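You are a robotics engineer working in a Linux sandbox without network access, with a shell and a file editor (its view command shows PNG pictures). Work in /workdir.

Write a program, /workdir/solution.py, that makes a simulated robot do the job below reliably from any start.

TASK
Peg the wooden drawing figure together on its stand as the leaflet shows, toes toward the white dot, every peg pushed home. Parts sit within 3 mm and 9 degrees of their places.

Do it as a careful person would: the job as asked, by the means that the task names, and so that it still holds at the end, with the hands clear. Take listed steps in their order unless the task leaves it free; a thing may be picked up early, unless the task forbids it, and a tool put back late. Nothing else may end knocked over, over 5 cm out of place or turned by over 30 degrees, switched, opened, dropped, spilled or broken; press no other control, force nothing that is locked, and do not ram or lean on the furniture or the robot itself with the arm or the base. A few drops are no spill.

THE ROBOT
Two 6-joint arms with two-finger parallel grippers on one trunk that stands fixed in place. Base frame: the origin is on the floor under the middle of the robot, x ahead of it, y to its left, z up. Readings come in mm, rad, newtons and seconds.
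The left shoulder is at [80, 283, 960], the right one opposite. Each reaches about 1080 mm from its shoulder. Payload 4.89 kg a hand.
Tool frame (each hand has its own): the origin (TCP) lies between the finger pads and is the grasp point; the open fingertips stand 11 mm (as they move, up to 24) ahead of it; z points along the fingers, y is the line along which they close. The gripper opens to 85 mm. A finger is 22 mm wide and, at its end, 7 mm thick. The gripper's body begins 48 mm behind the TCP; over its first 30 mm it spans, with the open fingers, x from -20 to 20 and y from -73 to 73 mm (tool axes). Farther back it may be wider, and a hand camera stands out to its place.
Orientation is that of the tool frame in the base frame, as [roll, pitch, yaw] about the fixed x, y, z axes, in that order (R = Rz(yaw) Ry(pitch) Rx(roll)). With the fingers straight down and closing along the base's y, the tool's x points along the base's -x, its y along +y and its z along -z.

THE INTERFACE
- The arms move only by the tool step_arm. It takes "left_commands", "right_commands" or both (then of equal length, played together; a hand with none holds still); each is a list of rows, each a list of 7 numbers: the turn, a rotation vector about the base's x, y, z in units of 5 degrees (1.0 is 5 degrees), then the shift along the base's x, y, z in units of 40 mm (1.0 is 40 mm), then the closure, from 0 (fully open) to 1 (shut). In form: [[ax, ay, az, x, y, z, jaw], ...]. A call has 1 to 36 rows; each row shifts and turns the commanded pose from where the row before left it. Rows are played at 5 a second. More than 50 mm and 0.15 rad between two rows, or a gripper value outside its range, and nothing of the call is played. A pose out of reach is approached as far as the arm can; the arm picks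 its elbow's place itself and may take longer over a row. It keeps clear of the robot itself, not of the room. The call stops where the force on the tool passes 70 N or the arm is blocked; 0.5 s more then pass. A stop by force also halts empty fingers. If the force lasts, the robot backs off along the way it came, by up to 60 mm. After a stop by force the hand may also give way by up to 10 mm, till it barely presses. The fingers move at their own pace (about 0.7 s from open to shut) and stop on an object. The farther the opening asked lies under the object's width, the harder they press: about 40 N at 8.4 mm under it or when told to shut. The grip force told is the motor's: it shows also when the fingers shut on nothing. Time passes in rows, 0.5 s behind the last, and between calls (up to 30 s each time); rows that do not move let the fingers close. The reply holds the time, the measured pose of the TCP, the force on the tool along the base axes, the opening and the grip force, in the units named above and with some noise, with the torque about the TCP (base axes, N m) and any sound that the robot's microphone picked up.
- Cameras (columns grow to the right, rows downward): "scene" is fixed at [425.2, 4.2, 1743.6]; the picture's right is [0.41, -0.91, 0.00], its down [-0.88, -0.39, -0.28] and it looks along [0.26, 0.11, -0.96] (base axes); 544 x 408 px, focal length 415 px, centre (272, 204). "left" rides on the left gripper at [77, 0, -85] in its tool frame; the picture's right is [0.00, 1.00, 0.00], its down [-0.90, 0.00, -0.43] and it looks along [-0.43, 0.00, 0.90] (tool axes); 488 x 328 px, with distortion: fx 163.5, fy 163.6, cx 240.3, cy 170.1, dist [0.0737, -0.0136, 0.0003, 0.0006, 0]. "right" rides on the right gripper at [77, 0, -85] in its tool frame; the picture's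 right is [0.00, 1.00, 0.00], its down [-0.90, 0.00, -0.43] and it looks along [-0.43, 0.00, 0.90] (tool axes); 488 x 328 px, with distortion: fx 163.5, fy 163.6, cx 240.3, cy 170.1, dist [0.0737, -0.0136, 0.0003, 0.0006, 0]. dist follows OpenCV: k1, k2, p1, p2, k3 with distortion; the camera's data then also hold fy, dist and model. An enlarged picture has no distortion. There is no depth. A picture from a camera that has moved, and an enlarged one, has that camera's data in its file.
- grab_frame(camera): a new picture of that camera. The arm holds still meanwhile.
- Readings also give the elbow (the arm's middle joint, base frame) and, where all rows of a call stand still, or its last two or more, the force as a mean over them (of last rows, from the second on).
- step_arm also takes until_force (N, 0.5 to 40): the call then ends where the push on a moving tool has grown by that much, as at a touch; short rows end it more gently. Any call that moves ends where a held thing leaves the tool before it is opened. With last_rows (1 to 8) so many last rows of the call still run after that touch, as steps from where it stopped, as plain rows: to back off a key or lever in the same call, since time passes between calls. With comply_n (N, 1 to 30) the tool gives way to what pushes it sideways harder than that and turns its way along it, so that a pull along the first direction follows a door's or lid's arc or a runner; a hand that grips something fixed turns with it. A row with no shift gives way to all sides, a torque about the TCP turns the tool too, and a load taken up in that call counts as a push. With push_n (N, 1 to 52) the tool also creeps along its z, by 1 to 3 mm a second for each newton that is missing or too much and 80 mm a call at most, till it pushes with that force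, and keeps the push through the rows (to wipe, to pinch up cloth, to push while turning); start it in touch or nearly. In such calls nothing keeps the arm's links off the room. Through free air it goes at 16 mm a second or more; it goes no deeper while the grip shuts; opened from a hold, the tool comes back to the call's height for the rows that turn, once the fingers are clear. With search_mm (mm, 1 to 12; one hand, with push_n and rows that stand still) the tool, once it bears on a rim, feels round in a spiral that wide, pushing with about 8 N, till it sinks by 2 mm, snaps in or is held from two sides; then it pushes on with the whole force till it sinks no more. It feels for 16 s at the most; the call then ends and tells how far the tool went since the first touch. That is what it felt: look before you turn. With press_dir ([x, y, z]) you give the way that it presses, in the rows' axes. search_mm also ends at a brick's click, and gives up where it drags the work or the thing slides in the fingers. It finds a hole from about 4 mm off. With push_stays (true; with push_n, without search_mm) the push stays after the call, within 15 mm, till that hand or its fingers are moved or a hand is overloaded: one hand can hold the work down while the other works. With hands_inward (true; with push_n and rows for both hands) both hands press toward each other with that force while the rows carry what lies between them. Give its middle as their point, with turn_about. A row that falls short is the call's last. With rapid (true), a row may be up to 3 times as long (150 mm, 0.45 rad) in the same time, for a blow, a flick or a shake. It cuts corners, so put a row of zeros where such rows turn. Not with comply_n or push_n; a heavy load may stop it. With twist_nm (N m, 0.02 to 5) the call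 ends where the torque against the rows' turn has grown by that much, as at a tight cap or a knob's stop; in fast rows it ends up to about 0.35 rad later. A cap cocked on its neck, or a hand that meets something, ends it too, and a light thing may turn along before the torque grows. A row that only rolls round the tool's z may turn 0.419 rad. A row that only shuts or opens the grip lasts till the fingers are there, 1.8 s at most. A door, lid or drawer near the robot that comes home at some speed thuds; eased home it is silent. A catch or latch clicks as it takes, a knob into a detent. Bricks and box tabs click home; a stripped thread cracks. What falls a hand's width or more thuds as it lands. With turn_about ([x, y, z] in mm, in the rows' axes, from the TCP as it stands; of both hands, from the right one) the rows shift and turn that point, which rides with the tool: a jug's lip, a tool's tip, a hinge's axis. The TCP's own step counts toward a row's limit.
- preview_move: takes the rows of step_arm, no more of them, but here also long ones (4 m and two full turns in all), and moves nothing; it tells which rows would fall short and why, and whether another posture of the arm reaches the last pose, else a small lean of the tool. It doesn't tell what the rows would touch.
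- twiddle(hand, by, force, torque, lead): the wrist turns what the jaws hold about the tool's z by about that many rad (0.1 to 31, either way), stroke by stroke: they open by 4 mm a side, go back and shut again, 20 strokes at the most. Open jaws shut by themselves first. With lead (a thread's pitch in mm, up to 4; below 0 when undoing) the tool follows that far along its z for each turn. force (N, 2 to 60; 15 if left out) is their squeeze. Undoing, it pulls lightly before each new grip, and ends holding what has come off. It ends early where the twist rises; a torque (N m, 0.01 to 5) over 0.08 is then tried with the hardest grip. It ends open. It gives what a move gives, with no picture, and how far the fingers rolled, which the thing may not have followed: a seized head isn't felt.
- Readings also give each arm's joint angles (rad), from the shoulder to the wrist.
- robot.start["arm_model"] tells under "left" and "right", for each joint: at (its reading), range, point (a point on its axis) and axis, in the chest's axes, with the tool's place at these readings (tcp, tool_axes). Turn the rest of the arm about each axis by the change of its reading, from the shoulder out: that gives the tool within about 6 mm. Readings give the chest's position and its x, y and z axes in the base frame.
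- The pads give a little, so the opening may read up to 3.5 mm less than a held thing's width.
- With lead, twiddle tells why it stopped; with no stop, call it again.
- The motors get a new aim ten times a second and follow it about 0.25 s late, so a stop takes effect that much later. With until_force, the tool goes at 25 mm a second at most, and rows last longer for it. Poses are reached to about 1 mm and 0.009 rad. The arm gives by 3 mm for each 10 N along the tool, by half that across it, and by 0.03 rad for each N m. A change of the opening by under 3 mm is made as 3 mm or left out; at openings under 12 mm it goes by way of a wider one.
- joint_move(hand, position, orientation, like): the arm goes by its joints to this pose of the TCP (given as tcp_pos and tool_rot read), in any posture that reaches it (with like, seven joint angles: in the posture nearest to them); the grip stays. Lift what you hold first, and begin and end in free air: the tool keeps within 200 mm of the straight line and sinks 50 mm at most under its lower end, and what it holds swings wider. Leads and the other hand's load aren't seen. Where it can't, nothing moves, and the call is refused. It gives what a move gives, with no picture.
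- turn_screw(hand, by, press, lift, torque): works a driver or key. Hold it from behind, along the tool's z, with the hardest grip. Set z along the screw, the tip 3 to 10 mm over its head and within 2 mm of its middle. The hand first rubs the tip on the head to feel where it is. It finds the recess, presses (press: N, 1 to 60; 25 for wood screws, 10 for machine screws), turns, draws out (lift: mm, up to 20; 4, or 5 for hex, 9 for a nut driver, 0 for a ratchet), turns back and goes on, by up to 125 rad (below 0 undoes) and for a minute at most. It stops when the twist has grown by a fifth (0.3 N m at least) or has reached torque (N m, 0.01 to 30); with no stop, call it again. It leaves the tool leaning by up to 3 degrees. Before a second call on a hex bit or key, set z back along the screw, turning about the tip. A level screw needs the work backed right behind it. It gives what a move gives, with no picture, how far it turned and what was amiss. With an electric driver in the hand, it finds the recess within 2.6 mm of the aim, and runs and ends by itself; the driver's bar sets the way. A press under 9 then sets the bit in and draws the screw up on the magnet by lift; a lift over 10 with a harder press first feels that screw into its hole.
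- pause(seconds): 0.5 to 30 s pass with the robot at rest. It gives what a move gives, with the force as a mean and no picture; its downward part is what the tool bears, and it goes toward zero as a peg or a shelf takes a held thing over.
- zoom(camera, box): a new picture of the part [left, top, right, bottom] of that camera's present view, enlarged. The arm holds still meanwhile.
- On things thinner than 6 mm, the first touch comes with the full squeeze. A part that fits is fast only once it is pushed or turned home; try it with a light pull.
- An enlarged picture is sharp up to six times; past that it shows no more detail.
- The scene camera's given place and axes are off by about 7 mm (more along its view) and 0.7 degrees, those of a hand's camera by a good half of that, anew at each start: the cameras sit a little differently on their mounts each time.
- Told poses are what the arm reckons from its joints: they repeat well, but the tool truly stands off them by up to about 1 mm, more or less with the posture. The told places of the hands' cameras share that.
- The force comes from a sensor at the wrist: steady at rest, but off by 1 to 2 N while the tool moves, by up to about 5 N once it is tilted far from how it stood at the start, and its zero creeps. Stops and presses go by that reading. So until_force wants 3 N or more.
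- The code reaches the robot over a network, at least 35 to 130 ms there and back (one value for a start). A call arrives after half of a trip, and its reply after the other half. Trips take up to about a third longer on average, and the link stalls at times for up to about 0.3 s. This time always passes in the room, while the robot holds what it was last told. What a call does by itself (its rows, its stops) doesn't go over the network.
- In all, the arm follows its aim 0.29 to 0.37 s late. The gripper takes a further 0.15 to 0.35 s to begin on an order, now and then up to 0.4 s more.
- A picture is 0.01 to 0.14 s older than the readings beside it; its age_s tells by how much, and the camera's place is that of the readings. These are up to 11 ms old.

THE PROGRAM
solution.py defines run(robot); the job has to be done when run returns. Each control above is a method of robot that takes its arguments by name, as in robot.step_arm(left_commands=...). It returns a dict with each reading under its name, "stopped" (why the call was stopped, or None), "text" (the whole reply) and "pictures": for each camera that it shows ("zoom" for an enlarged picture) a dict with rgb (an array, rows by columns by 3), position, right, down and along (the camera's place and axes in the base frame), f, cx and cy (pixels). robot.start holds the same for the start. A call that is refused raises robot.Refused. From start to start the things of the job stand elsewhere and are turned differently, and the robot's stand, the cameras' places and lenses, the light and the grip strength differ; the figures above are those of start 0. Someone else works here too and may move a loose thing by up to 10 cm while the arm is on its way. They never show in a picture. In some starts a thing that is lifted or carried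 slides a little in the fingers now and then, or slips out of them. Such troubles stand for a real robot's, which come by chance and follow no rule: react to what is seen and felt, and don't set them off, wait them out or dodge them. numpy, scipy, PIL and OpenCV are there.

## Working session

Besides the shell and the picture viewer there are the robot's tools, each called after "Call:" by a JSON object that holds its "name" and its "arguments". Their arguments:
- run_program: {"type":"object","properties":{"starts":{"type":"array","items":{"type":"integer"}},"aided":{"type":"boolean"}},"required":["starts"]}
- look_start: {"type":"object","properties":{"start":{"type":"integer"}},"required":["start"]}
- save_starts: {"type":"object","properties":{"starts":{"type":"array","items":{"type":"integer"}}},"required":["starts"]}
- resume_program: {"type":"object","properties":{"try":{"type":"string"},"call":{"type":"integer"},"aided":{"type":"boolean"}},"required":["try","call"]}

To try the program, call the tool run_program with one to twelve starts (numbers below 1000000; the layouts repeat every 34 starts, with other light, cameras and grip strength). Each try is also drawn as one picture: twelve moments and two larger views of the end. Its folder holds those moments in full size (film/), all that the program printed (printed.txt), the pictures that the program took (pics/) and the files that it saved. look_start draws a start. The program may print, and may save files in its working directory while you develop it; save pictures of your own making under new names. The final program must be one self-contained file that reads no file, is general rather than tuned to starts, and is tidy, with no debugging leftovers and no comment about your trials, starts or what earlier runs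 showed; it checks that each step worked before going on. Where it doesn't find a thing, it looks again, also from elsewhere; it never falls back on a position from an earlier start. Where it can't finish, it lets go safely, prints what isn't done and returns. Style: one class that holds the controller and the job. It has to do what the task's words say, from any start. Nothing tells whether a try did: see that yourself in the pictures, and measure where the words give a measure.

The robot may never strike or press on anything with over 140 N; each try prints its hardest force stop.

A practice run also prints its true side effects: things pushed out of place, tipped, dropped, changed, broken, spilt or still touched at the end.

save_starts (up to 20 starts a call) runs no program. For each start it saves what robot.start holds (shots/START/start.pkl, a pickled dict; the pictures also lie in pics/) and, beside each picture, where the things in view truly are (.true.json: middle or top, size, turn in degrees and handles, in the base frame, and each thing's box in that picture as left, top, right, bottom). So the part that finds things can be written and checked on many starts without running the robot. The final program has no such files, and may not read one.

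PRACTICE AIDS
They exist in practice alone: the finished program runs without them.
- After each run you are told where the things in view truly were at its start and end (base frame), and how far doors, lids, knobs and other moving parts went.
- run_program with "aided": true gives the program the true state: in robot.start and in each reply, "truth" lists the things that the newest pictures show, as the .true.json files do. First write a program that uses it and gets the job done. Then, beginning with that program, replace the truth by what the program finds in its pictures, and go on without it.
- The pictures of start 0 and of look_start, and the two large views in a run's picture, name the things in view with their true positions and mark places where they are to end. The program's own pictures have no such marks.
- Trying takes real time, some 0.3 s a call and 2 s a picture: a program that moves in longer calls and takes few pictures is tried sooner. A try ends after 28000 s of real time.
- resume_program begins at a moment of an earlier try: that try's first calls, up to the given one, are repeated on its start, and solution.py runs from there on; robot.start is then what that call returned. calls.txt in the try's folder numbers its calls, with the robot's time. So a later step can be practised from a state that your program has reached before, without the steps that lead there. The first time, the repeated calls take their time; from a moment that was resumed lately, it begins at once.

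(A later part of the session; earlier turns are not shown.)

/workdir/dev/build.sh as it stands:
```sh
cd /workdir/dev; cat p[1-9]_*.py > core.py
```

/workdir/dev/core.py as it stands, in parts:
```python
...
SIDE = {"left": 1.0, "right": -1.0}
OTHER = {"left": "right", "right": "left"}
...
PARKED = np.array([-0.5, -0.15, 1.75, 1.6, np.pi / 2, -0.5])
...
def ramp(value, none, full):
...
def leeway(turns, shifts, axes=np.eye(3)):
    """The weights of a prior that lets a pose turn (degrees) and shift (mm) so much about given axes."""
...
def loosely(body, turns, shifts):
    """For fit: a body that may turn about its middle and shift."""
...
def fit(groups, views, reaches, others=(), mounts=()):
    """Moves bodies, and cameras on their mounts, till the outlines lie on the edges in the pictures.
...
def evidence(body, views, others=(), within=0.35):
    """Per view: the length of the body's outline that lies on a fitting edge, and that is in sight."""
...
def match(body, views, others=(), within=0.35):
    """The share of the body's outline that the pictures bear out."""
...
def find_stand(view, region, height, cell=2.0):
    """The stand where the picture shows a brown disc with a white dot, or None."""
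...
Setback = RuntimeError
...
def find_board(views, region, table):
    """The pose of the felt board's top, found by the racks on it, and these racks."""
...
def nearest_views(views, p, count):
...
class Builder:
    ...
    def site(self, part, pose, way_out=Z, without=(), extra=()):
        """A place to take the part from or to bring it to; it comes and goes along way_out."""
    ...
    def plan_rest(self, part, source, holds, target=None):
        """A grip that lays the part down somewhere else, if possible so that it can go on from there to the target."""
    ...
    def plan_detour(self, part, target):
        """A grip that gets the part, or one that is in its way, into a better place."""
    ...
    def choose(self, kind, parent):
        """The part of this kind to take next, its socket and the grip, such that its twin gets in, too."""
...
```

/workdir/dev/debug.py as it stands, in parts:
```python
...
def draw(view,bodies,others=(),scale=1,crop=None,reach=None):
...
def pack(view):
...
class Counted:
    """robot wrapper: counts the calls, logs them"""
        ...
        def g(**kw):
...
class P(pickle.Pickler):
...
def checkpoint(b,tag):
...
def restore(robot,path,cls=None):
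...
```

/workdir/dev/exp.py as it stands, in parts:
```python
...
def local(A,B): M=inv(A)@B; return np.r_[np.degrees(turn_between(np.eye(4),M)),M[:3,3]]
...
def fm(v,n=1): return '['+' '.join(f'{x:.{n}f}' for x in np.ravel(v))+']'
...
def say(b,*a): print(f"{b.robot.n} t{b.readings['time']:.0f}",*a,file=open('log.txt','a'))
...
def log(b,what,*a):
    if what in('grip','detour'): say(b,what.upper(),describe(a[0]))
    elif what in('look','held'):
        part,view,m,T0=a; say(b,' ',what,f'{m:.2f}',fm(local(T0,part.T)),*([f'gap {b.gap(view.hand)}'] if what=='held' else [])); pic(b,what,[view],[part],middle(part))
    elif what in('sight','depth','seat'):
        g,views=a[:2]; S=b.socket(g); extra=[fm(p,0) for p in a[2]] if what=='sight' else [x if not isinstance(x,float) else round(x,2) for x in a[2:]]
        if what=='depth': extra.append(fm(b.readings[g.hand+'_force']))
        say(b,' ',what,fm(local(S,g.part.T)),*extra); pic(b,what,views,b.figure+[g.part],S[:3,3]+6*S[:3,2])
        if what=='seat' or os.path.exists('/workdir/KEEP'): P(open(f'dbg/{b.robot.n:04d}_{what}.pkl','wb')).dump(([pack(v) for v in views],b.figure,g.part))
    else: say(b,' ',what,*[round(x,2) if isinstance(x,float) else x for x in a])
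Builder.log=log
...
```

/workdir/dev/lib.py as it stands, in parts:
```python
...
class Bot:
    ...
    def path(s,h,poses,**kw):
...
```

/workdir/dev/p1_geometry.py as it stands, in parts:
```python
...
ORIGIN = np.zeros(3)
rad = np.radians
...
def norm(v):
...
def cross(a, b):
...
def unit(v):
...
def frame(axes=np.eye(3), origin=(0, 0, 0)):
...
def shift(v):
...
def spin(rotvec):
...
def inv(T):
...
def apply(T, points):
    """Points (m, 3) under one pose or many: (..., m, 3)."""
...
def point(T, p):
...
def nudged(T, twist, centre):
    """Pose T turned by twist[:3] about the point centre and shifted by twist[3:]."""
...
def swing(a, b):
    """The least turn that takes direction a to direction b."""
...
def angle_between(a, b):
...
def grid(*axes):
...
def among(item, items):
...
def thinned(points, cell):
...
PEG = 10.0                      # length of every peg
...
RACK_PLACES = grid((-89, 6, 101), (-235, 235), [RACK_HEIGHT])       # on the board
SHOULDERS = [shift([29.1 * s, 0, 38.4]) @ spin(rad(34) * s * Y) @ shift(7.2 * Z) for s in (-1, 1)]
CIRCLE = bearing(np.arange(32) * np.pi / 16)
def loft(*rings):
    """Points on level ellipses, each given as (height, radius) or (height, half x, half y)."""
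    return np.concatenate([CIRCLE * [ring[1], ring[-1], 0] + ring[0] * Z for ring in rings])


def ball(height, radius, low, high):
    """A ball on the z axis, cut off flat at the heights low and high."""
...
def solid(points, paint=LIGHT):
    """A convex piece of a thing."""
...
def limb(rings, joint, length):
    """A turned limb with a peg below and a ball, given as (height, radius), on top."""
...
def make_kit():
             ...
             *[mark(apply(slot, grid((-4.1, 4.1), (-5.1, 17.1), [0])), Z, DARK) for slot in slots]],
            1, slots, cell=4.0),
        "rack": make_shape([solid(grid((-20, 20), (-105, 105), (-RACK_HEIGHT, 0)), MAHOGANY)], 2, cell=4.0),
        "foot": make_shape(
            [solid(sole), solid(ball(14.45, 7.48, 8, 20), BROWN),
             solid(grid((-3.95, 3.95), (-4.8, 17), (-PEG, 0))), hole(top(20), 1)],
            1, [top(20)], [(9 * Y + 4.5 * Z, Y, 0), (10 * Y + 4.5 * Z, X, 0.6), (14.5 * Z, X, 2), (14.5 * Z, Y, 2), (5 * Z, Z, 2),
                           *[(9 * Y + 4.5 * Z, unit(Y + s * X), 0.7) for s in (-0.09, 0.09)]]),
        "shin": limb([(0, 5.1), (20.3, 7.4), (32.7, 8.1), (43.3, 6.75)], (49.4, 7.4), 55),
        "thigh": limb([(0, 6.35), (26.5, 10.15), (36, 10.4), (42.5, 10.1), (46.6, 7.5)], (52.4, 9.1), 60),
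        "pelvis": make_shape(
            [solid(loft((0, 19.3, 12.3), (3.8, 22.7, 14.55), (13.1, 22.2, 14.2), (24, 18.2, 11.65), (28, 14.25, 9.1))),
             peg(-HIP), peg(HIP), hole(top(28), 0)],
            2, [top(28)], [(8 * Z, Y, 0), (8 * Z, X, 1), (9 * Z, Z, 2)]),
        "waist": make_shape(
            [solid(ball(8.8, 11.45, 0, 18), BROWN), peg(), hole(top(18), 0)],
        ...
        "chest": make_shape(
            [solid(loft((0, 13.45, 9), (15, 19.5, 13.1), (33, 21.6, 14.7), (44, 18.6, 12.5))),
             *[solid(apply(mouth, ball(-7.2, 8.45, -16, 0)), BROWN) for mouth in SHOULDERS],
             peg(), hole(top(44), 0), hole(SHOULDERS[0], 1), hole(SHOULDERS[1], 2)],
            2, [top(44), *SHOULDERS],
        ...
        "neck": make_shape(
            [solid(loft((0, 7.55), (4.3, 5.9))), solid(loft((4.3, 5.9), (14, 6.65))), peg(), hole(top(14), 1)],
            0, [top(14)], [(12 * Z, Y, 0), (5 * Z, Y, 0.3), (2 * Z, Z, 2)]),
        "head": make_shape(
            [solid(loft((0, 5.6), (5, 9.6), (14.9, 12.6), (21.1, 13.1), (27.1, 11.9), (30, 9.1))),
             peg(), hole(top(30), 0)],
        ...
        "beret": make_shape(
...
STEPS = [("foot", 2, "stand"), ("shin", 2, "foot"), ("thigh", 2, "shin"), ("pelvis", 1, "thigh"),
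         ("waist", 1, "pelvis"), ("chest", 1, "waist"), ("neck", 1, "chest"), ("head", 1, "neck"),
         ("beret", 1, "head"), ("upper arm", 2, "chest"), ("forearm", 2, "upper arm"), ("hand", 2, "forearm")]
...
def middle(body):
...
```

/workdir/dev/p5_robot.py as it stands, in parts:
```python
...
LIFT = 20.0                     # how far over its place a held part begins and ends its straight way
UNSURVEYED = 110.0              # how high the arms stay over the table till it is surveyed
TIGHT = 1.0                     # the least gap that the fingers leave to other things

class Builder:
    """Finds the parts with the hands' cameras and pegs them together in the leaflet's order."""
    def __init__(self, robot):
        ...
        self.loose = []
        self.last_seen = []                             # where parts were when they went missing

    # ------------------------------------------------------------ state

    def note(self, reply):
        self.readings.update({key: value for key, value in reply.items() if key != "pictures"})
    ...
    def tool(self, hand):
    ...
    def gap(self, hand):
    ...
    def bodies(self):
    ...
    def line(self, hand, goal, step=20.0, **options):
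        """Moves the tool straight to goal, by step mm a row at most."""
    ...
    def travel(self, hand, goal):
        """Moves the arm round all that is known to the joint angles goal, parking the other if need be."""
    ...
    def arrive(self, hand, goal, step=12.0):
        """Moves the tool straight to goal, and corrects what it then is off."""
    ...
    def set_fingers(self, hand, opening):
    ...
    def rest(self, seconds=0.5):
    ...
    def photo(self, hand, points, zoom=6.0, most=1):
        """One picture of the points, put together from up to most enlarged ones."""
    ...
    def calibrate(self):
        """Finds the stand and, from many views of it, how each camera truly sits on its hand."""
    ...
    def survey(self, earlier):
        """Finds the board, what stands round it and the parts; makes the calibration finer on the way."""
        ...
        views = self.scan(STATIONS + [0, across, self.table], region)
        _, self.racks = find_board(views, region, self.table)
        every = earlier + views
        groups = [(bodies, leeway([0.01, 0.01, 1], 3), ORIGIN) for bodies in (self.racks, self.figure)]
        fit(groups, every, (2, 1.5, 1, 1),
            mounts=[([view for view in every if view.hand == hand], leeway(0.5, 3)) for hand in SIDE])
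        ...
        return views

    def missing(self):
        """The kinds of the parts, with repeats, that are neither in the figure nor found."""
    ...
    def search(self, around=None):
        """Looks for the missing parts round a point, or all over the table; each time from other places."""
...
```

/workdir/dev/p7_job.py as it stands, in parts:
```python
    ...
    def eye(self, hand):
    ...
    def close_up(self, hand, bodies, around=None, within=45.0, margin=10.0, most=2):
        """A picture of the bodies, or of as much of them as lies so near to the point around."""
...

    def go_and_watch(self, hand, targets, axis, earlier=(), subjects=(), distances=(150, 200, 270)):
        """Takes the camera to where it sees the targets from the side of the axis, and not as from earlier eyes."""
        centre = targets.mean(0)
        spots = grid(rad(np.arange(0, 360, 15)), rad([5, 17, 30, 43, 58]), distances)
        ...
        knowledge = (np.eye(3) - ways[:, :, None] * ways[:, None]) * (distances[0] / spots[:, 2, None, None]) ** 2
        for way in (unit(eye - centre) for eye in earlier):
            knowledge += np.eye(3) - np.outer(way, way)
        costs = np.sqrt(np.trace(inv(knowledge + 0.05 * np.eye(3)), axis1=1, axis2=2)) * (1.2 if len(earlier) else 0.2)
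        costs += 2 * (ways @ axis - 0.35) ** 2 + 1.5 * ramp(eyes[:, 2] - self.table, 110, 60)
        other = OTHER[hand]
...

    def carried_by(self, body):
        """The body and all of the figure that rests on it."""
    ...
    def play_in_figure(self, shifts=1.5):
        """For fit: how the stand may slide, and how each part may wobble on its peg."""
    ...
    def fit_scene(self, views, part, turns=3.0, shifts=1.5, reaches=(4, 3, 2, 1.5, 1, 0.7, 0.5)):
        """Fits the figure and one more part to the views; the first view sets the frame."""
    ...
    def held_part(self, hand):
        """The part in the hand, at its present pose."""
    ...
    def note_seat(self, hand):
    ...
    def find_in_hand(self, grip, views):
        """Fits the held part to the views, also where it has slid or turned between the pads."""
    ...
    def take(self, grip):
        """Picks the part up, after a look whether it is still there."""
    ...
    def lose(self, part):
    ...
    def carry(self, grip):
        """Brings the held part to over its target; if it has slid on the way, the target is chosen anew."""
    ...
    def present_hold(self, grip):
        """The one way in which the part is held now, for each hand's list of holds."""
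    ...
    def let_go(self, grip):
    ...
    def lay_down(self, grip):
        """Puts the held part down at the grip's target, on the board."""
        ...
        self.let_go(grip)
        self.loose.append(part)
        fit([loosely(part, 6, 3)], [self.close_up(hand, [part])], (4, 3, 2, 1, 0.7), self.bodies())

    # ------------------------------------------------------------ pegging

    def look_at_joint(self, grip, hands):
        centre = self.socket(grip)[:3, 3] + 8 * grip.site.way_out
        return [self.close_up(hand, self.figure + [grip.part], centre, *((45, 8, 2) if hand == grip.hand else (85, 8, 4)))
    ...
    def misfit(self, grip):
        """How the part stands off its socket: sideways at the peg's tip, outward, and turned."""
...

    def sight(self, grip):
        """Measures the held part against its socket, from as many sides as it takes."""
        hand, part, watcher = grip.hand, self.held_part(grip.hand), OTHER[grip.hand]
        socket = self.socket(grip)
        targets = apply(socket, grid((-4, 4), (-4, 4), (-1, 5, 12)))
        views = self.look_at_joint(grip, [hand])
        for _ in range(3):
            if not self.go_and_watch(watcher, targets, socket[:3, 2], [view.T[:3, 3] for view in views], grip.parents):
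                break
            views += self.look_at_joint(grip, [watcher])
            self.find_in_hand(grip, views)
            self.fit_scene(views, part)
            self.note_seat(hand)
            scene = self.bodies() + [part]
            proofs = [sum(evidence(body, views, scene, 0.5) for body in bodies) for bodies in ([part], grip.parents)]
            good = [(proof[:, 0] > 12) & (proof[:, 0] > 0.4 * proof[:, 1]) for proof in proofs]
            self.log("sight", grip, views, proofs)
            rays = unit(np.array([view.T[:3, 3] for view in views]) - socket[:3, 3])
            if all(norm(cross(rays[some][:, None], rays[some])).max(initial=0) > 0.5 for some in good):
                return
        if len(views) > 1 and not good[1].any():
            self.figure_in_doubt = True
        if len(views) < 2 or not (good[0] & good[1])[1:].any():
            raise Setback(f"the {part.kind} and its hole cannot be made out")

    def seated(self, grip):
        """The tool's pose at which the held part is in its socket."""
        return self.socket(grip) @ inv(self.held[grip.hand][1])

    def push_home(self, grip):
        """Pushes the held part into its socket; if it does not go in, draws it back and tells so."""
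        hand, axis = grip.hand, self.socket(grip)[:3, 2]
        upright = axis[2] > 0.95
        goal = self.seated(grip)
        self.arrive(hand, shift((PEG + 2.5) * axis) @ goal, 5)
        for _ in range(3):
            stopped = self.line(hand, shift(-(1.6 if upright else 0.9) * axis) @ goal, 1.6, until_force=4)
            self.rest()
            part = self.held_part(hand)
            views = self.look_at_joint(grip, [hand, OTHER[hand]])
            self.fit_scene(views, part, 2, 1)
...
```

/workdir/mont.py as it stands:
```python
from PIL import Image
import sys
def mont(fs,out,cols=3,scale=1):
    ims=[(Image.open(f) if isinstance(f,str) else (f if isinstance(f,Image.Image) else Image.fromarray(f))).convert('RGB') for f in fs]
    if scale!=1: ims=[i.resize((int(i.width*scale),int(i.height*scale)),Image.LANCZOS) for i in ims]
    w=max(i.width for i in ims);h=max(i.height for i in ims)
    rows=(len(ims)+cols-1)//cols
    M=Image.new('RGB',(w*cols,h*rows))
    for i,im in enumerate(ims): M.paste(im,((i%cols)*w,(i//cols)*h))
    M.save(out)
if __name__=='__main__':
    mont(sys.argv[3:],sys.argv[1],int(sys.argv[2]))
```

View /workdir/v.png

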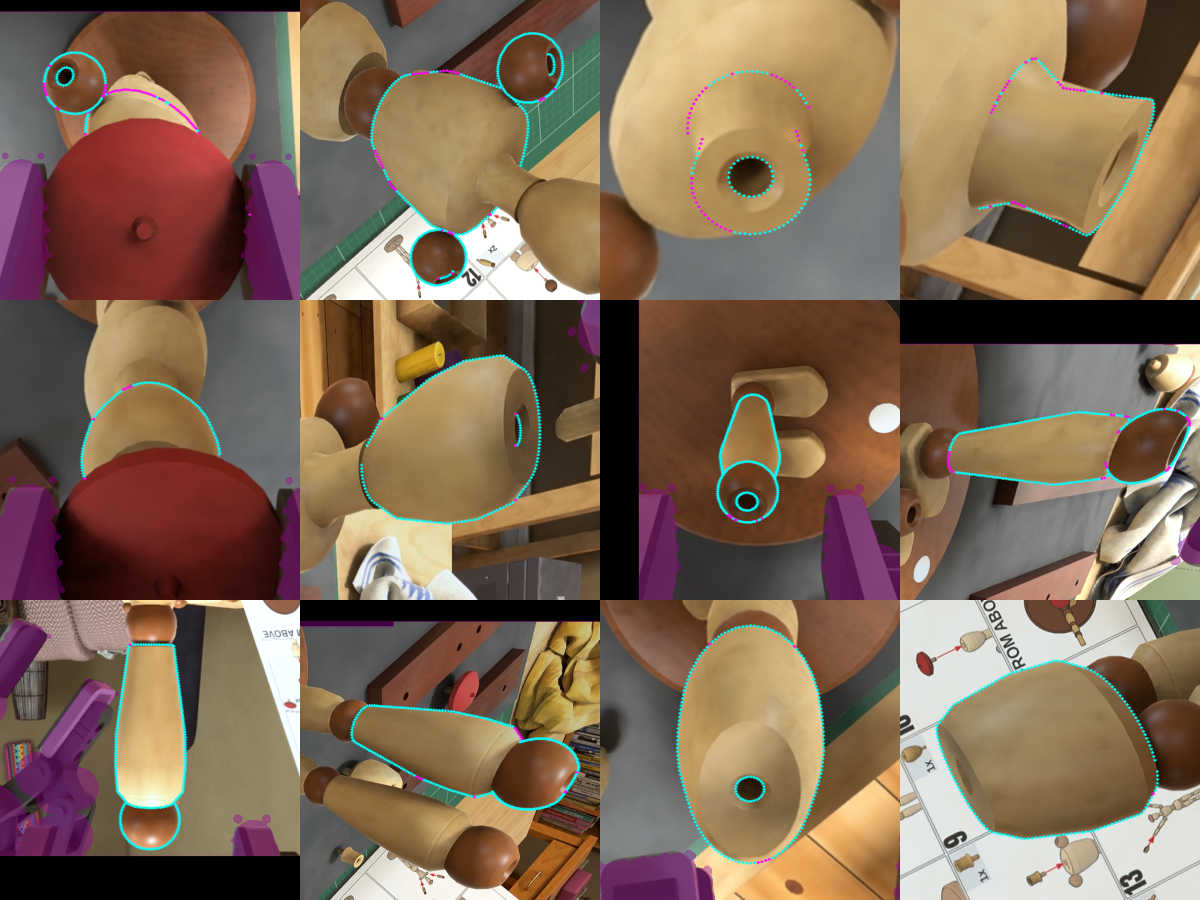

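```bash
cd /workdir/dev && python3 - <<'EOF'
def sub(f,*pairs):
    s=open(f).read()
    for a,b in pairs:
        assert s.count(a)==1,(f,a,s.count(a)); s=s.replace(a,b)
    open(f,'w').write(s)
open('sub.py','w').write('''def sub(f,*pairs):
    s=open(f).read()
    for a,b in pairs:
        assert s.count(a)==1,(f,a,s.count(a)); s=s.replace(a,b)
    open(f,'w').write(s)
def between(f,a,b,new):
    s=open(f).read(); assert s.count(a)==1,(f,a,s.count(a)); i=s.index(a); j=s.index(b,i) if b else len(s)
    open(f,'w').write(s[:i]+new+s[j:])
''')
from sub import *
sub('p1_geometry.py',
 ("shift([29.1 * s, 0, 38.4]) @ spin(rad(34) * s * Y) @ shift(7.2 * Z)","shift([29.05 * s, 0, 38.4]) @ spin(rad(30) * s * Y) @ shift(7 * Z)"),
 ("solid(loft((0, 13.45, 9), (15, 19.5, 13.1), (33, 21.6, 14.7), (44, 18.6, 12.5)))","solid(oval(0.68, (0, 13.3), (14, 19.3), (33, 21.6), (41, 19.55), (44, 14.1)))"),
 ("ball(-7.2, 8.45, -16, 0)","ball(-7, 8.45, -16, 0)"),
 ("solid(loft((0, 19.3, 12.3), (3.8, 22.7, 14.55), (13.1, 22.2, 14.2), (24, 18.2, 11.65), (28, 14.25, 9.1)))","solid(oval(0.64, (0, 19.15), (4, 22.6), (13, 22.1), (24, 18.1), (28, 14.2)))"),
 ("limb([(0, 5.1), (20.3, 7.4), (32.7, 8.1), (43.3, 6.75)], (49.4, 7.4), 55)","limb([(0, 5.3), (20.5, 7.2), (32.3, 8.15), (43, 6.5)], (49.4, 7.4), 55)"),
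 ("limb([(0, 6.35), (26.5, 10.15), (36, 10.4), (42.5, 10.1), (46.6, 7.5)], (52.4, 9.1), 60)","limb([(0, 6.45), (26.2, 10.3), (36, 10.5), (43, 10), (46.5, 7.3)], (52.35, 9.1), 60)"),
 ("solid(loft((0, 7.55), (4.3, 5.9))), solid(loft((4.3, 5.9), (14, 6.65)))","solid(loft((0, 7.55), (4.3, 5.8))), solid(loft((4.3, 5.8), (14, 6.65)))"),
 ("(0, 5.6), (5, 9.6), (14.9, 12.6), (21.1, 13.1), (27.1, 11.9), (30, 9.1)","(0, 5.65), (5, 9.55), (15, 12.55), (21, 13.05), (27, 11.8), (30, 9)"),
 ('''    """Points on level ellipses, each given as (height, radius) or (height, half x, half y)."""
    return np.concatenate([CIRCLE * [ring[1], ring[-1], 0] + ring[0] * Z for ring in rings])
''','''    """Points on level circles, each given as (height, radius)."""
    return np.concatenate([radius * CIRCLE + height * Z for height, radius in rings])


def oval(flatness, *rings):
    return loft(*rings) * [1, flatness, 1]
'''))
sub('p5_robot.py',
 ("""        self.last_seen = []                             # where parts were when they went missing
""","""        self.last_seen = []                             # where parts were when they went missing
        self.doubted = ORIGIN                           # where a part was last hard to make out
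        self.figure_in_doubt = False
        self.grip = None                                # how the last part was taken
"""),
 ("""        _, self.racks = find_board(views, region, self.table)
""","""        _, self.racks = find_board(views, region, self.table)
        if match(self.stand, nearest_views(views, self.stand.T[:3, 3], 5), within=1.5) < 0.4:
            raise Setback("the stand has been moved")
"""))
between('p7_job.py',"    def go_and_watch(","        centre = targets.mean(0)",'''    def go_and_watch(self, hand, targets, axis, subjects, good=(), tried=(), distances=(150, 200, 270)):
        """Takes the camera to where it sees the targets from the side of the axis.

        The new view is to add most to the good views, and to be none of the tried ones over again.
        """
''')
sub('p7_job.py',
 ("""        for way in (unit(eye - centre) for eye in earlier):
""","""        for way in (unit(view.T[:3, 3] - centre) for view in good):
"""),
 ("""(1.2 if len(earlier) else 0.2)
""","""(1.2 if good else 0.2)
        for view in tried:
            costs += 4 * ramp(angle_between(ways, view.T[:3, 3] - centre), rad(40), rad(20))
"""),
 ("""        self.loose.append(part)
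        fit([loosely(part, 6, 3)], [self.close_up(hand, [part])], (4, 3, 2, 1, 0.7), self.bodies())
""","""        self.loose.append(part)
        view = self.close_up(hand, [part])
        fit([loosely(part, 6, 3)], [view], (4, 3, 2, 1, 0.7), self.bodies())
        self.log("look", part, view, match(part, [view], self.bodies(), 0.6), grip.target)
        if match(part, [view], self.bodies(), 0.6) < 0.55:
            self.lose(part)
"""))
between('p7_job.py',"    def sight(self, grip):",None,'''    def sight(self, grip):
        """Measures the held part against its socket, from as many sides as it takes."""
        hand, part, watcher = grip.hand, self.held_part(grip.hand), OTHER[grip.hand]
        socket = self.socket(grip)
        targets = apply(socket, grid((-4, 4), (-4, 4), (-1, 5, 12)))
        views = useful = self.look_at_joint(grip, [hand])
        for _ in range(3):
            if not self.go_and_watch(watcher, targets, socket[:3, 2], grip.parents, useful, views[1:]):
                break
            views = views + self.look_at_joint(grip, [watcher])
            self.find_in_hand(grip, views)
            self.fit_scene(views, part)
            self.note_seat(hand)
            scene = self.bodies() + [part]
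            proofs = [sum(evidence(body, views, scene, 0.5) for body in bodies) for bodies in ([part], grip.parents)]
            good = [(proof[:, 0] > 12) & (proof[:, 0] > 0.4 * proof[:, 1]) for proof in proofs]
            useful = list(itertools.compress(views, good[0] & good[1]))
            self.log("sight", grip, views, proofs)
            rays = unit(np.array([view.T[:3, 3] for view in views]) - socket[:3, 3])
            if all(norm(cross(rays[some][:, None], rays[some])).max(initial=0) > 0.5 for some in good):
                return
        if len(views) > 1 and not good[1].any():
            self.figure_in_doubt = True
        if not any(view.hand == watcher for view in useful):
            raise Setback(f"the {part.kind} and its hole cannot be made out")

    def seated(self, grip):
        """The tool's pose at which the held part is in its socket."""
        return self.socket(grip) @ inv(self.held[grip.hand][1])

    def measure(self, grip, what):
        """Fits the held part and the figure anew, from where the cameras are."""
        self.rest()
        part = self.held_part(grip.hand)
        views = self.look_at_joint(grip, [grip.hand, OTHER[grip.hand]])
        self.fit_scene(views, part, 2, 1)
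        self.note_seat(grip.hand)
        self.log("depth", grip, views, what)

    def push_home(self, grip):
        """Pushes the held part into its socket; if it does not go in, draws it back and tells so."""
        hand, axis = grip.hand, self.socket(grip)[:3, 2]
        beyond = 1.6 if axis[2] > 0.95 else 0.9
        self.arrive(hand, shift((PEG + 2.5) * axis) @ self.seated(grip), 5)
        for _ in range(3):
            stopped = self.line(hand, shift(-beyond * axis) @ self.seated(grip), 1.6, until_force=4)
            self.measure(grip, stopped)
            aside, out, _ = self.misfit(grip)
            if aside < 1.8 and out < 0.9:
                return True
            if aside > 1.8 or out > 7:
                break
        self.line(hand, shift((LIFT - max(out, 0)) * axis) @ self.tool(hand), 3)
        return False

    def square_up(self, grip):
        """With the held part pegged in, turns the pelvis or the chest to face as the stand does."""
        if grip.part.kind not in ("pelvis", "chest", "upper arm", "forearm", "hand"):
            return
        trunk = next((body for body in self.figure if body.kind == "chest"), grip.part)
        for _ in range(3):
            across = self.stand.T[:2, :2].T @ trunk.T[:2, 0]
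            turn = -np.arctan(across[1] / across[0])
            self.log("square", np.degrees(turn))
            if abs(turn) < rad(0.6):
                break
            motion = nudged(np.eye(4), np.r_[turn * Z, 0, 0, 0], trunk.T[:3, 3])
            self.line(grip.hand, motion @ self.tool(grip.hand), 1.5)
            for body in self.carried_by(trunk):
                body.T = motion @ body.T
            self.measure(grip, "square")

    def peg_in(self, grip):
        """Brings the held part to the figure, pegs it in, lets go and checks that it sits."""
        hand, part = grip.hand, grip.part
        self.carry(grip)
        for _ in range(3):
            grip.offsets = [inv(parent.T) @ grip.target for parent in grip.parents]
            self.arrive(hand, shift(17 * grip.site.way_out) @ self.seated(grip), 8)
            self.sight(grip)
            if self.push_home(grip):
                break
            grip.target = self.socket(grip)
        else:
            raise Setback(f"the {part.kind} does not go into its hole")
        self.square_up(grip)
        seat = self.held[hand][1]
        self.let_go(grip)
        views = self.look_at_joint(grip, [hand, OTHER[hand]])
        self.fit_scene(views, part)
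        aside, out, turn = self.misfit(grip)
        sureness = match(part, views, self.bodies(), 0.5)
        self.log("seat", grip, views, sureness)
        if sureness < 0.35 or aside > 2.5 or out > 8:
            self.figure_in_doubt = True
        elif out > 1.2 or turn > rad(5):
            self.arrive(hand, part.T @ inv(seat), 5)
            self.set_fingers(hand, 0)
            self.held[hand] = (part, inv(self.tool(hand)) @ part.T)
            self.line(hand, self.seated(grip), 1.5, until_force=4)
            self.let_go(grip)
            self.figure_in_doubt = True
        if part.shape.fold == 0:
            model = grip.parents[0].T @ grip.upright
            part.T = frame((swing(model[:3, 2], part.T[:3, 2]) @ model)[:3, :3], part.T[:3, 3])
        part.parents, part.offset = grip.parents, grip.upright
        self.figure.append(part)

    # ------------------------------------------------------------ checking the figure

    def free_hands(self):
        return [hand for hand in SIDE if self.held[hand] is None]

    def follow_stand(self):
        """Makes sure where the stand is, and moves the figure with it."""
        centre, views = self.stand.T[:3, 3], []
        region = np.stack([centre[:2] - 200, centre[:2] + 200])
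        for hand in (self.free_hands() * 4)[:4]:
            self.travel(OTHER[hand], PARKED)
            if self.go_and_watch(hand, centre + 130 * CIRCLE[::4], Z, self.figure, (), views, (330, 400), steep=0.8):
                views.append(self.photo(hand, centre + 180 * CIRCLE, 3.0, 4))
                if match(self.stand, views[-1:], self.figure, 1.2) > 0.6:
                    return
                stand = find_stand(views[-1], region, centre[2])
                if stand is not None:
                    fit([loosely(stand, [0.01, 0.01, 5], [3, 3, 0.01])], views[-1:], (3, 2, 1))
                    motion = stand.T @ inv(self.stand.T)
                    for body in self.figure:
                        body.T = motion @ body.T
        if not views or match(self.stand, views, self.figure, 1.2) < 0.4:
            raise Setback("the stand cannot be made out")

    def inspect(self):
        """Looks the figure over from several sides; what is not on it any more counts as missing again."""
        self.follow_stand()
        points = np.concatenate([apply(body.T, body.shape.corners) for body in self.figure])
        targets, views = points[ConvexHull(points).vertices], []
        for hand in (self.free_hands() * 3)[:3]:
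            if self.go_and_watch(hand, thinned(targets, 90), Z, self.figure, views, views, (280, 340, 400)):
                views.append(self.close_up(hand, self.figure, most=9))
        if len(views) < 2:
            raise Setback("the figure cannot be seen from enough sides")
        fit(self.play_in_figure(), views, (5, 4, 3, 2, 1.5, 1, 0.7), self.bodies(),
            [([view], leeway(0.06, 0.5)) for view in views])
        there = [body for body in self.figure[1:] if match(body, views, self.bodies(), 0.7) > 0.4]
        gone = [body for body in self.figure[1:] if not any(among(one, there) for one in self.carried_by(body))]
        self.log("inspect", views, gone)
        self.figure = [body for body in self.figure if not among(body, gone)]
        self.last_seen += [middle(body) for body in gone[:1]]
        self.figure_in_doubt = False

    # ------------------------------------------------------------ the job

    def next_step(self):
        placed = [body.kind for body in self.figure]
        return next(((kind, parent) for kind, count, parent in STEPS if placed.count(kind) < count), None)

    def find_missing(self, needed):
        """Looks for parts that went missing; gives up only if none of the needed kind turns up."""
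        while self.last_seen:
            around = self.last_seen.pop()
            if self.missing():
                self.search(around)
        for _ in range(3):
            if needed in self.missing():
                self.search()
        if not any(part.kind == needed for part in self.loose):
            raise LookupError(f"no {needed} was found")

    def add(self, kind, parent):
        """Pegs one part of the kind into the figure, or first puts one where it can be gripped for that."""
        self.find_missing(kind)
        grip = self.choose(kind, parent)
        self.log("grip", grip)
        if np.isfinite(grip.cost):
            grip.upright = inv(grip.parents[0].T) @ grip.socket
            self.take(grip)
            self.peg_in(grip)
        else:
            detour = self.plan_detour(grip.part, grip.site)
            self.log("detour", detour)
            if detour is None:
                self.lose(grip.part)
                raise Setback(f"there is no way to grip the {kind}")
            self.take(detour)
            self.lay_down(detour)

    def put_aside(self, hand):
        """Lays down what the hand holds, if it still holds it."""
        self.rest()
        part = self.held_part(hand)
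        if self.gap(hand) < 3:
            self.held[hand] = None
            self.lose(part)
            self.figure_in_doubt |= norm(middle(part)[:2] - self.stand.T[:2, 3]) < 160
            return
        if self.figure_in_doubt:
            self.inspect()
        self.travel(OTHER[hand], PARKED)
        self.find_in_hand(self.grip, [self.close_up(hand, [self.held_part(hand)], margin=14)])
        grip = self.plan_rest(part, None, self.present_hold(self.grip))
        if grip is None:
            raise Setback(f"there is no place to put the {part.kind} down")
        self.lay_down(grip)

    def withdraw(self):
        """Gets both hands empty and out of the way."""
        for hand in SIDE:
            if self.held[hand]:
                self.put_aside(hand)
        for hand in sorted(SIDE, key=lambda one: -norm(self.tool(one)[:2, 3])):
            self.travel(hand, PARKED)

    def advance(self):
        """Does the next thing that is to do; tells whether the figure stands whole and checked."""
        if any(self.held.values()):
            self.withdraw()
        elif self.board is None:
            self.withdraw()
            self.survey(self.calibrate())
        elif self.figure_in_doubt:
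            self.inspect()
        elif self.next_step():
            self.add(*self.next_step())
        else:
            self.inspect()
            return self.next_step() is None
        return False

    def work(self):
        """Builds the figure, taking setbacks as they come, and leaves with empty hands."""
        trouble, most_placed, in_vain = None, 0, 0
        while in_vain < PATIENCE:
            try:
                if self.advance():
                    trouble = None
                    break
            except LookupError as error:
                trouble = error
                break
            except (Setback, self.robot.Refused) as error:
                trouble = error
                self.log("SETBACK", error)
            in_vain = 0 if len(self.figure) > most_placed else in_vain + 1
            most_placed = max(most_placed, len(self.figure))
            self.log("step")
        for _ in range(3):
            try:
                self.withdraw()
                break
            except (Setback, self.robot.Refused) as error:
                trouble = trouble or error
        placed = [body.kind for body in self.figure]
        left = [kind for kind, count, _ in STEPS for _ in range(count - placed.count(kind))]
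        if left or trouble:
            print(f"Not done: {', '.join(left) or 'the last check'} ({trouble or 'no way was found'}).")
        else:
            print("The figure stands whole on its stand.")


def run(robot):
    Builder(robot).work()
''')
sub('p7_job.py',("distances=(150, 200, 270)):","distances=(150, 200, 270), steep=0.35):"),("(ways @ axis - 0.35) ** 2","(ways @ axis - steep) ** 2"))
sub('p5_robot.py',("TIGHT = 1.0 ","PATIENCE = 16                   # how many steps in a row may add nothing to the figure\nTIGHT = 1.0 "))
between('exp.py',"    else: say(b,' ',what",None,'''    elif what=='step':
        checkpoint(b,f'{b.robot.n}')
        if os.path.exists('/workdir/STOP'): raise SystemExit
    elif what=='inspect':
        views,gone=a; S=b.stand.T
        say(b,' inspect gone',[g.kind for g in gone],' '.join(f'{p.kind}:{match(p,views,b.bodies(),.7):.2f}' for p in b.figure))
        for p in b.figure[1:]:
            m=local(p.parents[0].T@p.offset,p.T); say(b,'    ',p.kind,fm(m),fm(point(inv(S),middle(p))))
        os.makedirs('dbg',exist_ok=True); c=np.mean([middle(p) for p in b.figure],0)
        cv2.imwrite(f'dbg/{b.robot.n:04d}_inspect.jpg',np.concatenate([draw(v,b.figure,b.bodies(),crop=(c,200,600)) for v in views],1)[...,::-1])
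        P(open(f'dbg/{b.robot.n:04d}_inspect.pkl','wb')).dump(([pack(v) for v in views],b.figure,None))
    else: say(b,' ',what,*[round(x,2) if isinstance(x,float) else str(x)[:90] for x in a])
Builder.log=log
def resume(robot,path):
    b=restore(robot,path)
    for k,v in dict(last_seen=[],doubted=ORIGIN,figure_in_doubt=False,grip=None).items():
        if not hasattr(b,k): setattr(b,k,v)
    return b
def fresh(robot): return Builder(Counted(robot))
''')
sub('exp.py',("[x if not isinstance(x,float) else round(x,2) for x in a[2:]]","[str(x)[:17] if not isinstance(x,float) else round(x,2) for x in a[2:]]"),
 ("if what=='seat' or os.path.exists('/workdir/KEEP')","if os.path.exists('/workdir/KEEP')"))
EOF
sh build.sh && python3 -c "import exp" && cd .. && touch KEEP && cat > solution.py <<'EOF'
import sys; sys.path.insert(0,'/workdir/dev')
from exp import *
def run(robot):
    b=resume(robot,'/workdir/runs/017_start1/ck_792.pkl')
    beret=next(p for p in b.loose if p.kind=='beret'); beret.T=beret.T@shift(-.3*Z)
    b.work()
EOF
```

```text
(no output)
```

Call:
{"name": "resume_program", "arguments": {"try": "017_start1", "call": 792}}

```text
start 1: the program ran to its end; ended at 1451 s after 586 calls; force stops 0; side effects: figure neck on the floor; figure head on the floor; figure thigh on the floor; picture: runs/018_start1/film.png
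truly, at the start (base frame, mm): figure stand middle [689.0, 54.0, 748.0], turned 131.0 degrees; wooden foot middle [738.0, 262.0, 753.0], turned -171.0 degrees; wooden shin middle [690.0, 363.0, 772.0], turned -90.0 degrees; wooden thigh middle [630.0, 386.0, 747.0], turned 177.0 degrees; wooden foot middle [611.0, -172.0, 753.0], turned -17.0 degrees; wooden shin middle [879.0, -263.0, 772.0], turned -90.0 degrees; wooden thigh middle [750.0, -377.0, 739.0], turned 44.0 degrees; wooden pelvis middle [823.0, 155.0, 757.0], turned -136.0 degrees; waist ball middle [913.0, -300.0, 752.0], turned -115.0 degrees; wooden chest middle [879.0, -107.0, 769.0], turned -90.0 degrees; wooden neck middle [897.0, 125.0, 750.0], turned -40.0 degrees; wooden head middle [883.0, 19.0, 758.0], turned 3.0 degrees; red beret middle [829.0, 279.0, 749.0], turned -165.0 degrees; wooden upper arm middle [674.0, 166.0, 764.0], turned 134.0 degrees; wooden forearm middle [614.0, 348.0, 760.0], turned -71.0 degrees; wooden hand middle [690.0, 285.0, 758.0], turned -90.0 degrees
truly, at the end (base frame, mm): 
Not done: thigh, pelvis, waist, chest, neck, head, beret, upper arm, upper arm, forearm, forearm, hand, hand (no thigh was found).
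```

```bash
cd /workdir && cut -c1-170 runs/018_start1/log.txt | head -70; ls runs/018_start1/dbg | tr '\n' ' '
```

```text
792 t911 GRIP beret at[829 279 754] t0>0 l0/w35/d5/x-0=1.3
793 t909   SETBACK the right arm fell short of its goal
793 t909 GRIP beret at[829 279 754] t0>0 l0/w35/d5/x-0=1.3
800 t922   look 0.92 [0.1 -1.0 0.0 -0.1 -0.3 0.4]
815 t945   held 0.94 [-0.3 -0.1 -0.1 -0.1 -0.2 -0.5] gap 34.4
824 t952   sight [0.5 -0.8 -0.6 -3.2 -1.8 16.8] [87 89 54 62] [2 46 39 102]
831 t959   sight [0.3 -1.1 -0.7 -3.5 -0.7 17.1] [86 89 56 63 99 113] [2 46 38 102 13 102]
836 t964   sight [-0.2 -1.3 -1.1 -2.7 0.9 17.5] [87 89 57 63 100 114 64 70] [1 47 40 101 9 101 5 101]
846 t972   depth [0.2 0.4 0.2 0.7 0.2 -2.1] None [-0.6 0.5 0.3]
853 t978   seat [0.3 0.3 0.0 0.2 0.1 -1.9] 0.01
895 t1011  inspect gone ['thigh', 'pelvis', 'waist', 'chest', 'neck', 'head', 'beret'] stand:0.55 foot:0.79 foot:0.78 shin:0.91 shin:0.92 thigh:0.15 thigh:0.75 pelvis:0.1
895 t1011      foot [0.0 5.4 -0.1 0.2 -0.5 0.6] [-11.8 5.7 5.5]
895 t1011      foot [-1.0 -0.6 1.0 0.1 -0.1 0.1] [12.5 6.2 4.9]
895 t1011      shin [1.1 3.2 -0.0 -0.3 0.1 0.4] [-6.4 -1.0 48.7]
895 t1011      shin [1.1 0.6 -0.0 0.2 -0.0 0.1] [12.6 0.2 48.3]
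895 t1011      thigh [-0.2 -0.3 0.0 0.2 -0.1 -0.3] [12.7 0.1 105.5]
895 t1011      thigh [0.1 1.6 0.2 0.1 -0.1 -0.2] [3.1 -2.2 105.1]
895 t1011      pelvis [1.1 0.6 2.1 1.0 -0.0 -0.4] [1.3 0.1 146.8]
895 t1011      waist [0.2 -0.4 0.0 0.1 0.1 -0.4] [1.5 0.0 170.6]
895 t1011      chest [0.4 0.5 178.8 0.1 0.1 -0.1] [1.5 -0.1 205.3]
895 t1011      neck [0.3 -0.2 -0.0 -0.1 0.1 -0.1] [1.7 -0.2 229.8]
895 t1011      head [-0.5 0.1 -0.0 -0.1 -0.3 -0.1] [1.9 -0.0 254.1]
895 t1011      beret [-0.1 0.4 -0.0 0.0 0.2 -2.0] [1.9 -0.4 271.3]
957 t1062 GRIP none
957 t1062 DETOUR none
957 t1062   SETBACK there is no way to grip the thigh
0800_look.jpg 0815_held.jpg 0824_sight.jpg 0824_sight.pkl 0831_sight.jpg 0831_sight.pkl 0836_sight.jpg 0836_sight.pkl 0846_depth.jpg 0846_depth.pkl 0853_seat.jpg 0853_seat.pkl 0895_inspect.jpg 0895_inspect.pkl 
```

View /workdir/runs/018_start1/film.png

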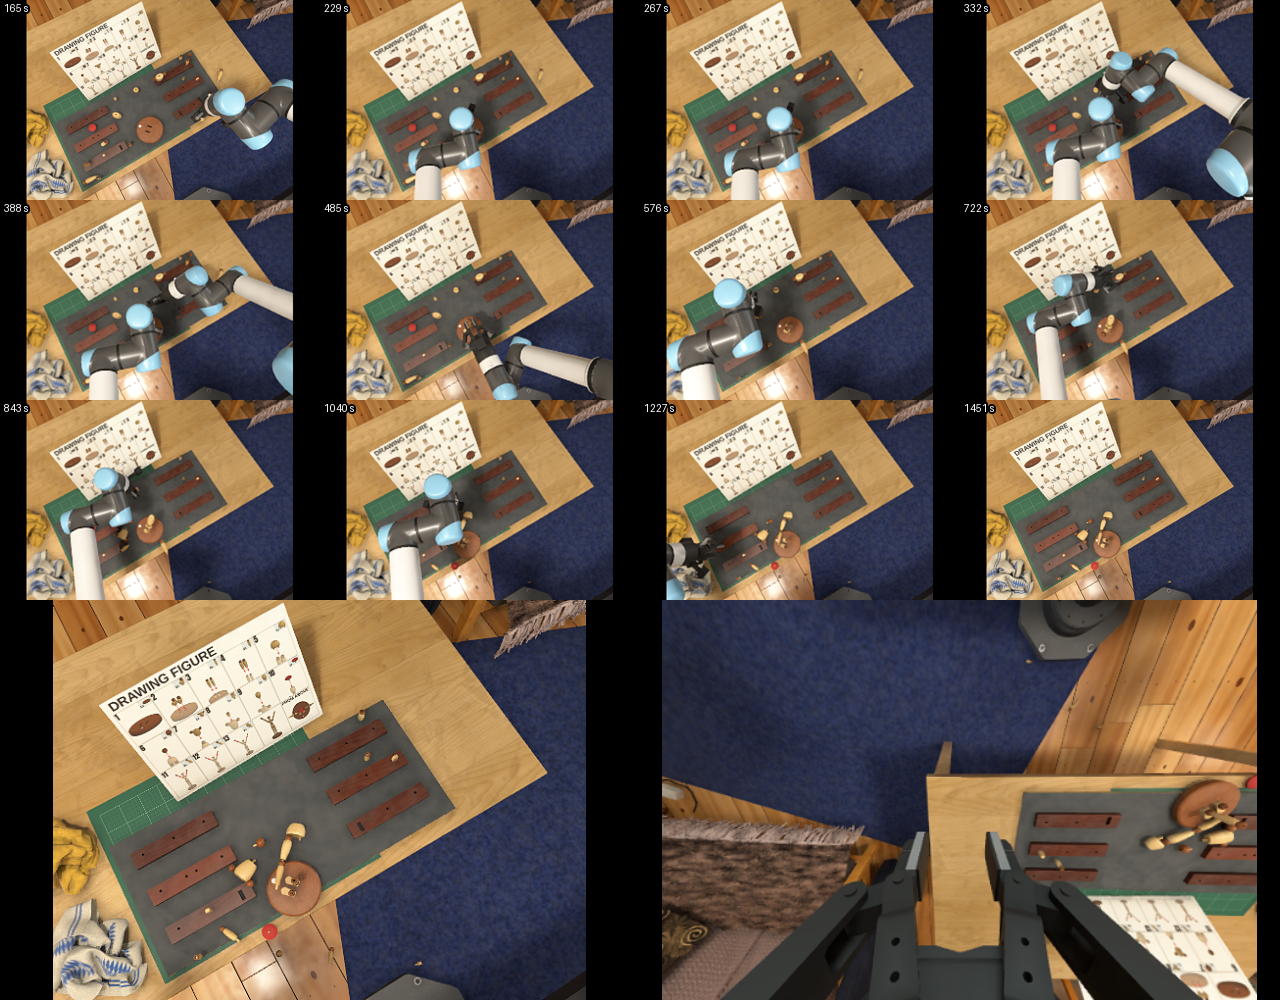

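```bash
cd /workdir && python3 -c "
import cv2,numpy as np
fs=['0836_sight','0846_depth','0853_seat']
ims=[cv2.imread(f'runs/018_start1/dbg/{f}.jpg') for f in fs]
cv2.imwrite('v.png',np.concatenate([ims[0],np.concatenate(ims[1:],1)],0))
"; head -12 runs/018_start1/calls.log; sed -n 786,797p runs/018_start1/calls.txt; sed -n 786,797p runs/017_start1/calls.txt; ls runs/018_start1/film
```

```text
793 step_arm {'right_commands': 2} 909.1 None
794 step_arm {'right_commands': 20} 914.3 None
795 step_arm {'left_commands': 2} 915.6 None
796 step_arm {'left_commands': 18} 920.0 None
797 step_arm {'left_commands': 1} 921.4 None
798 pause {'seconds': 0.5} 922.5 None
801 step_arm {'left_commands': 1} 923.9 None
802 step_arm {'left_commands': 1} 924.9 None
803 step_arm {'left_commands': 1} 926.0 None
804 step_arm {'left_commands': 9, 'until_force': 5} 928.8 None
805 step_arm {'left_commands': 1} 929.8 None
806 step_arm {'left_commands': 1} 930.8 None
786 906.0 s pause
787 906.1 s zoom
788 906.3 s zoom
789 906.4 s zoom
790 906.6 s zoom
791 906.7 s zoom
792 906.8 s zoom
793 909.1 s step_arm
794 914.3 s step_arm
795 915.6 s step_arm
796 920.0 s step_arm
797 921.4 s step_arm
786 911.3 s pause
787 911.4 s zoom
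788 911.6 s zoom
789 911.7 s zoom
790 911.9 s zoom
791 912.0 s zoom
792 912.1 s zoom
793 914.9 s step_arm
794 919.7 s step_arm
795 921.0 s step_arm
796 925.4 s step_arm
797 926.8 s step_arm
00_165s.png
01_229s.png
02_267s.png
03_332s.png
04_388s.png
05_485s.png
06_576s.png
07_722s.png
08_843s.png
09_1040s.png
10_1227s.png
11_1451s.png
```

View /workdir/v.png

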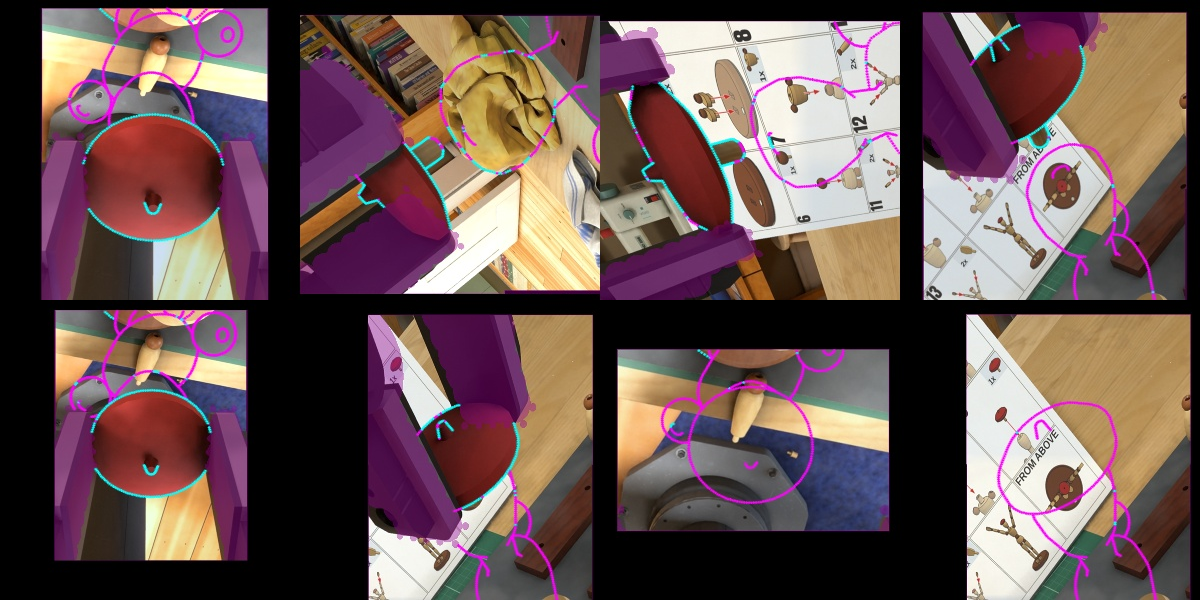

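```bash
cd /workdir/dev && python3 - <<'EOF'
from sub import *
sub('p7_job.py',
 ("(proof[:, 0] > 0.4 * proof[:, 1])","(proof[:, 0] > 0.55 * proof[:, 1])"),
 ("""            if aside < 1.8 and out < 0.9:
                return True
            if aside > 1.8 or out > 7:
                break
""","""            if aside < 1.8 and -1.2 < out < 0.9:
                return True
            if aside > 1.8 or not 0 < out < 7:
                break
"""))
EOF
sh build.sh && cd .. && cat > solution.py <<'EOF'
import sys; sys.path.insert(0,'/workdir/dev')
from exp import *
def run(robot):
    fresh(robot).work()
EOF
df -h /workdir | tail -1
```

```text
/dev/vda        252G  3.1G   79G   4% /
```

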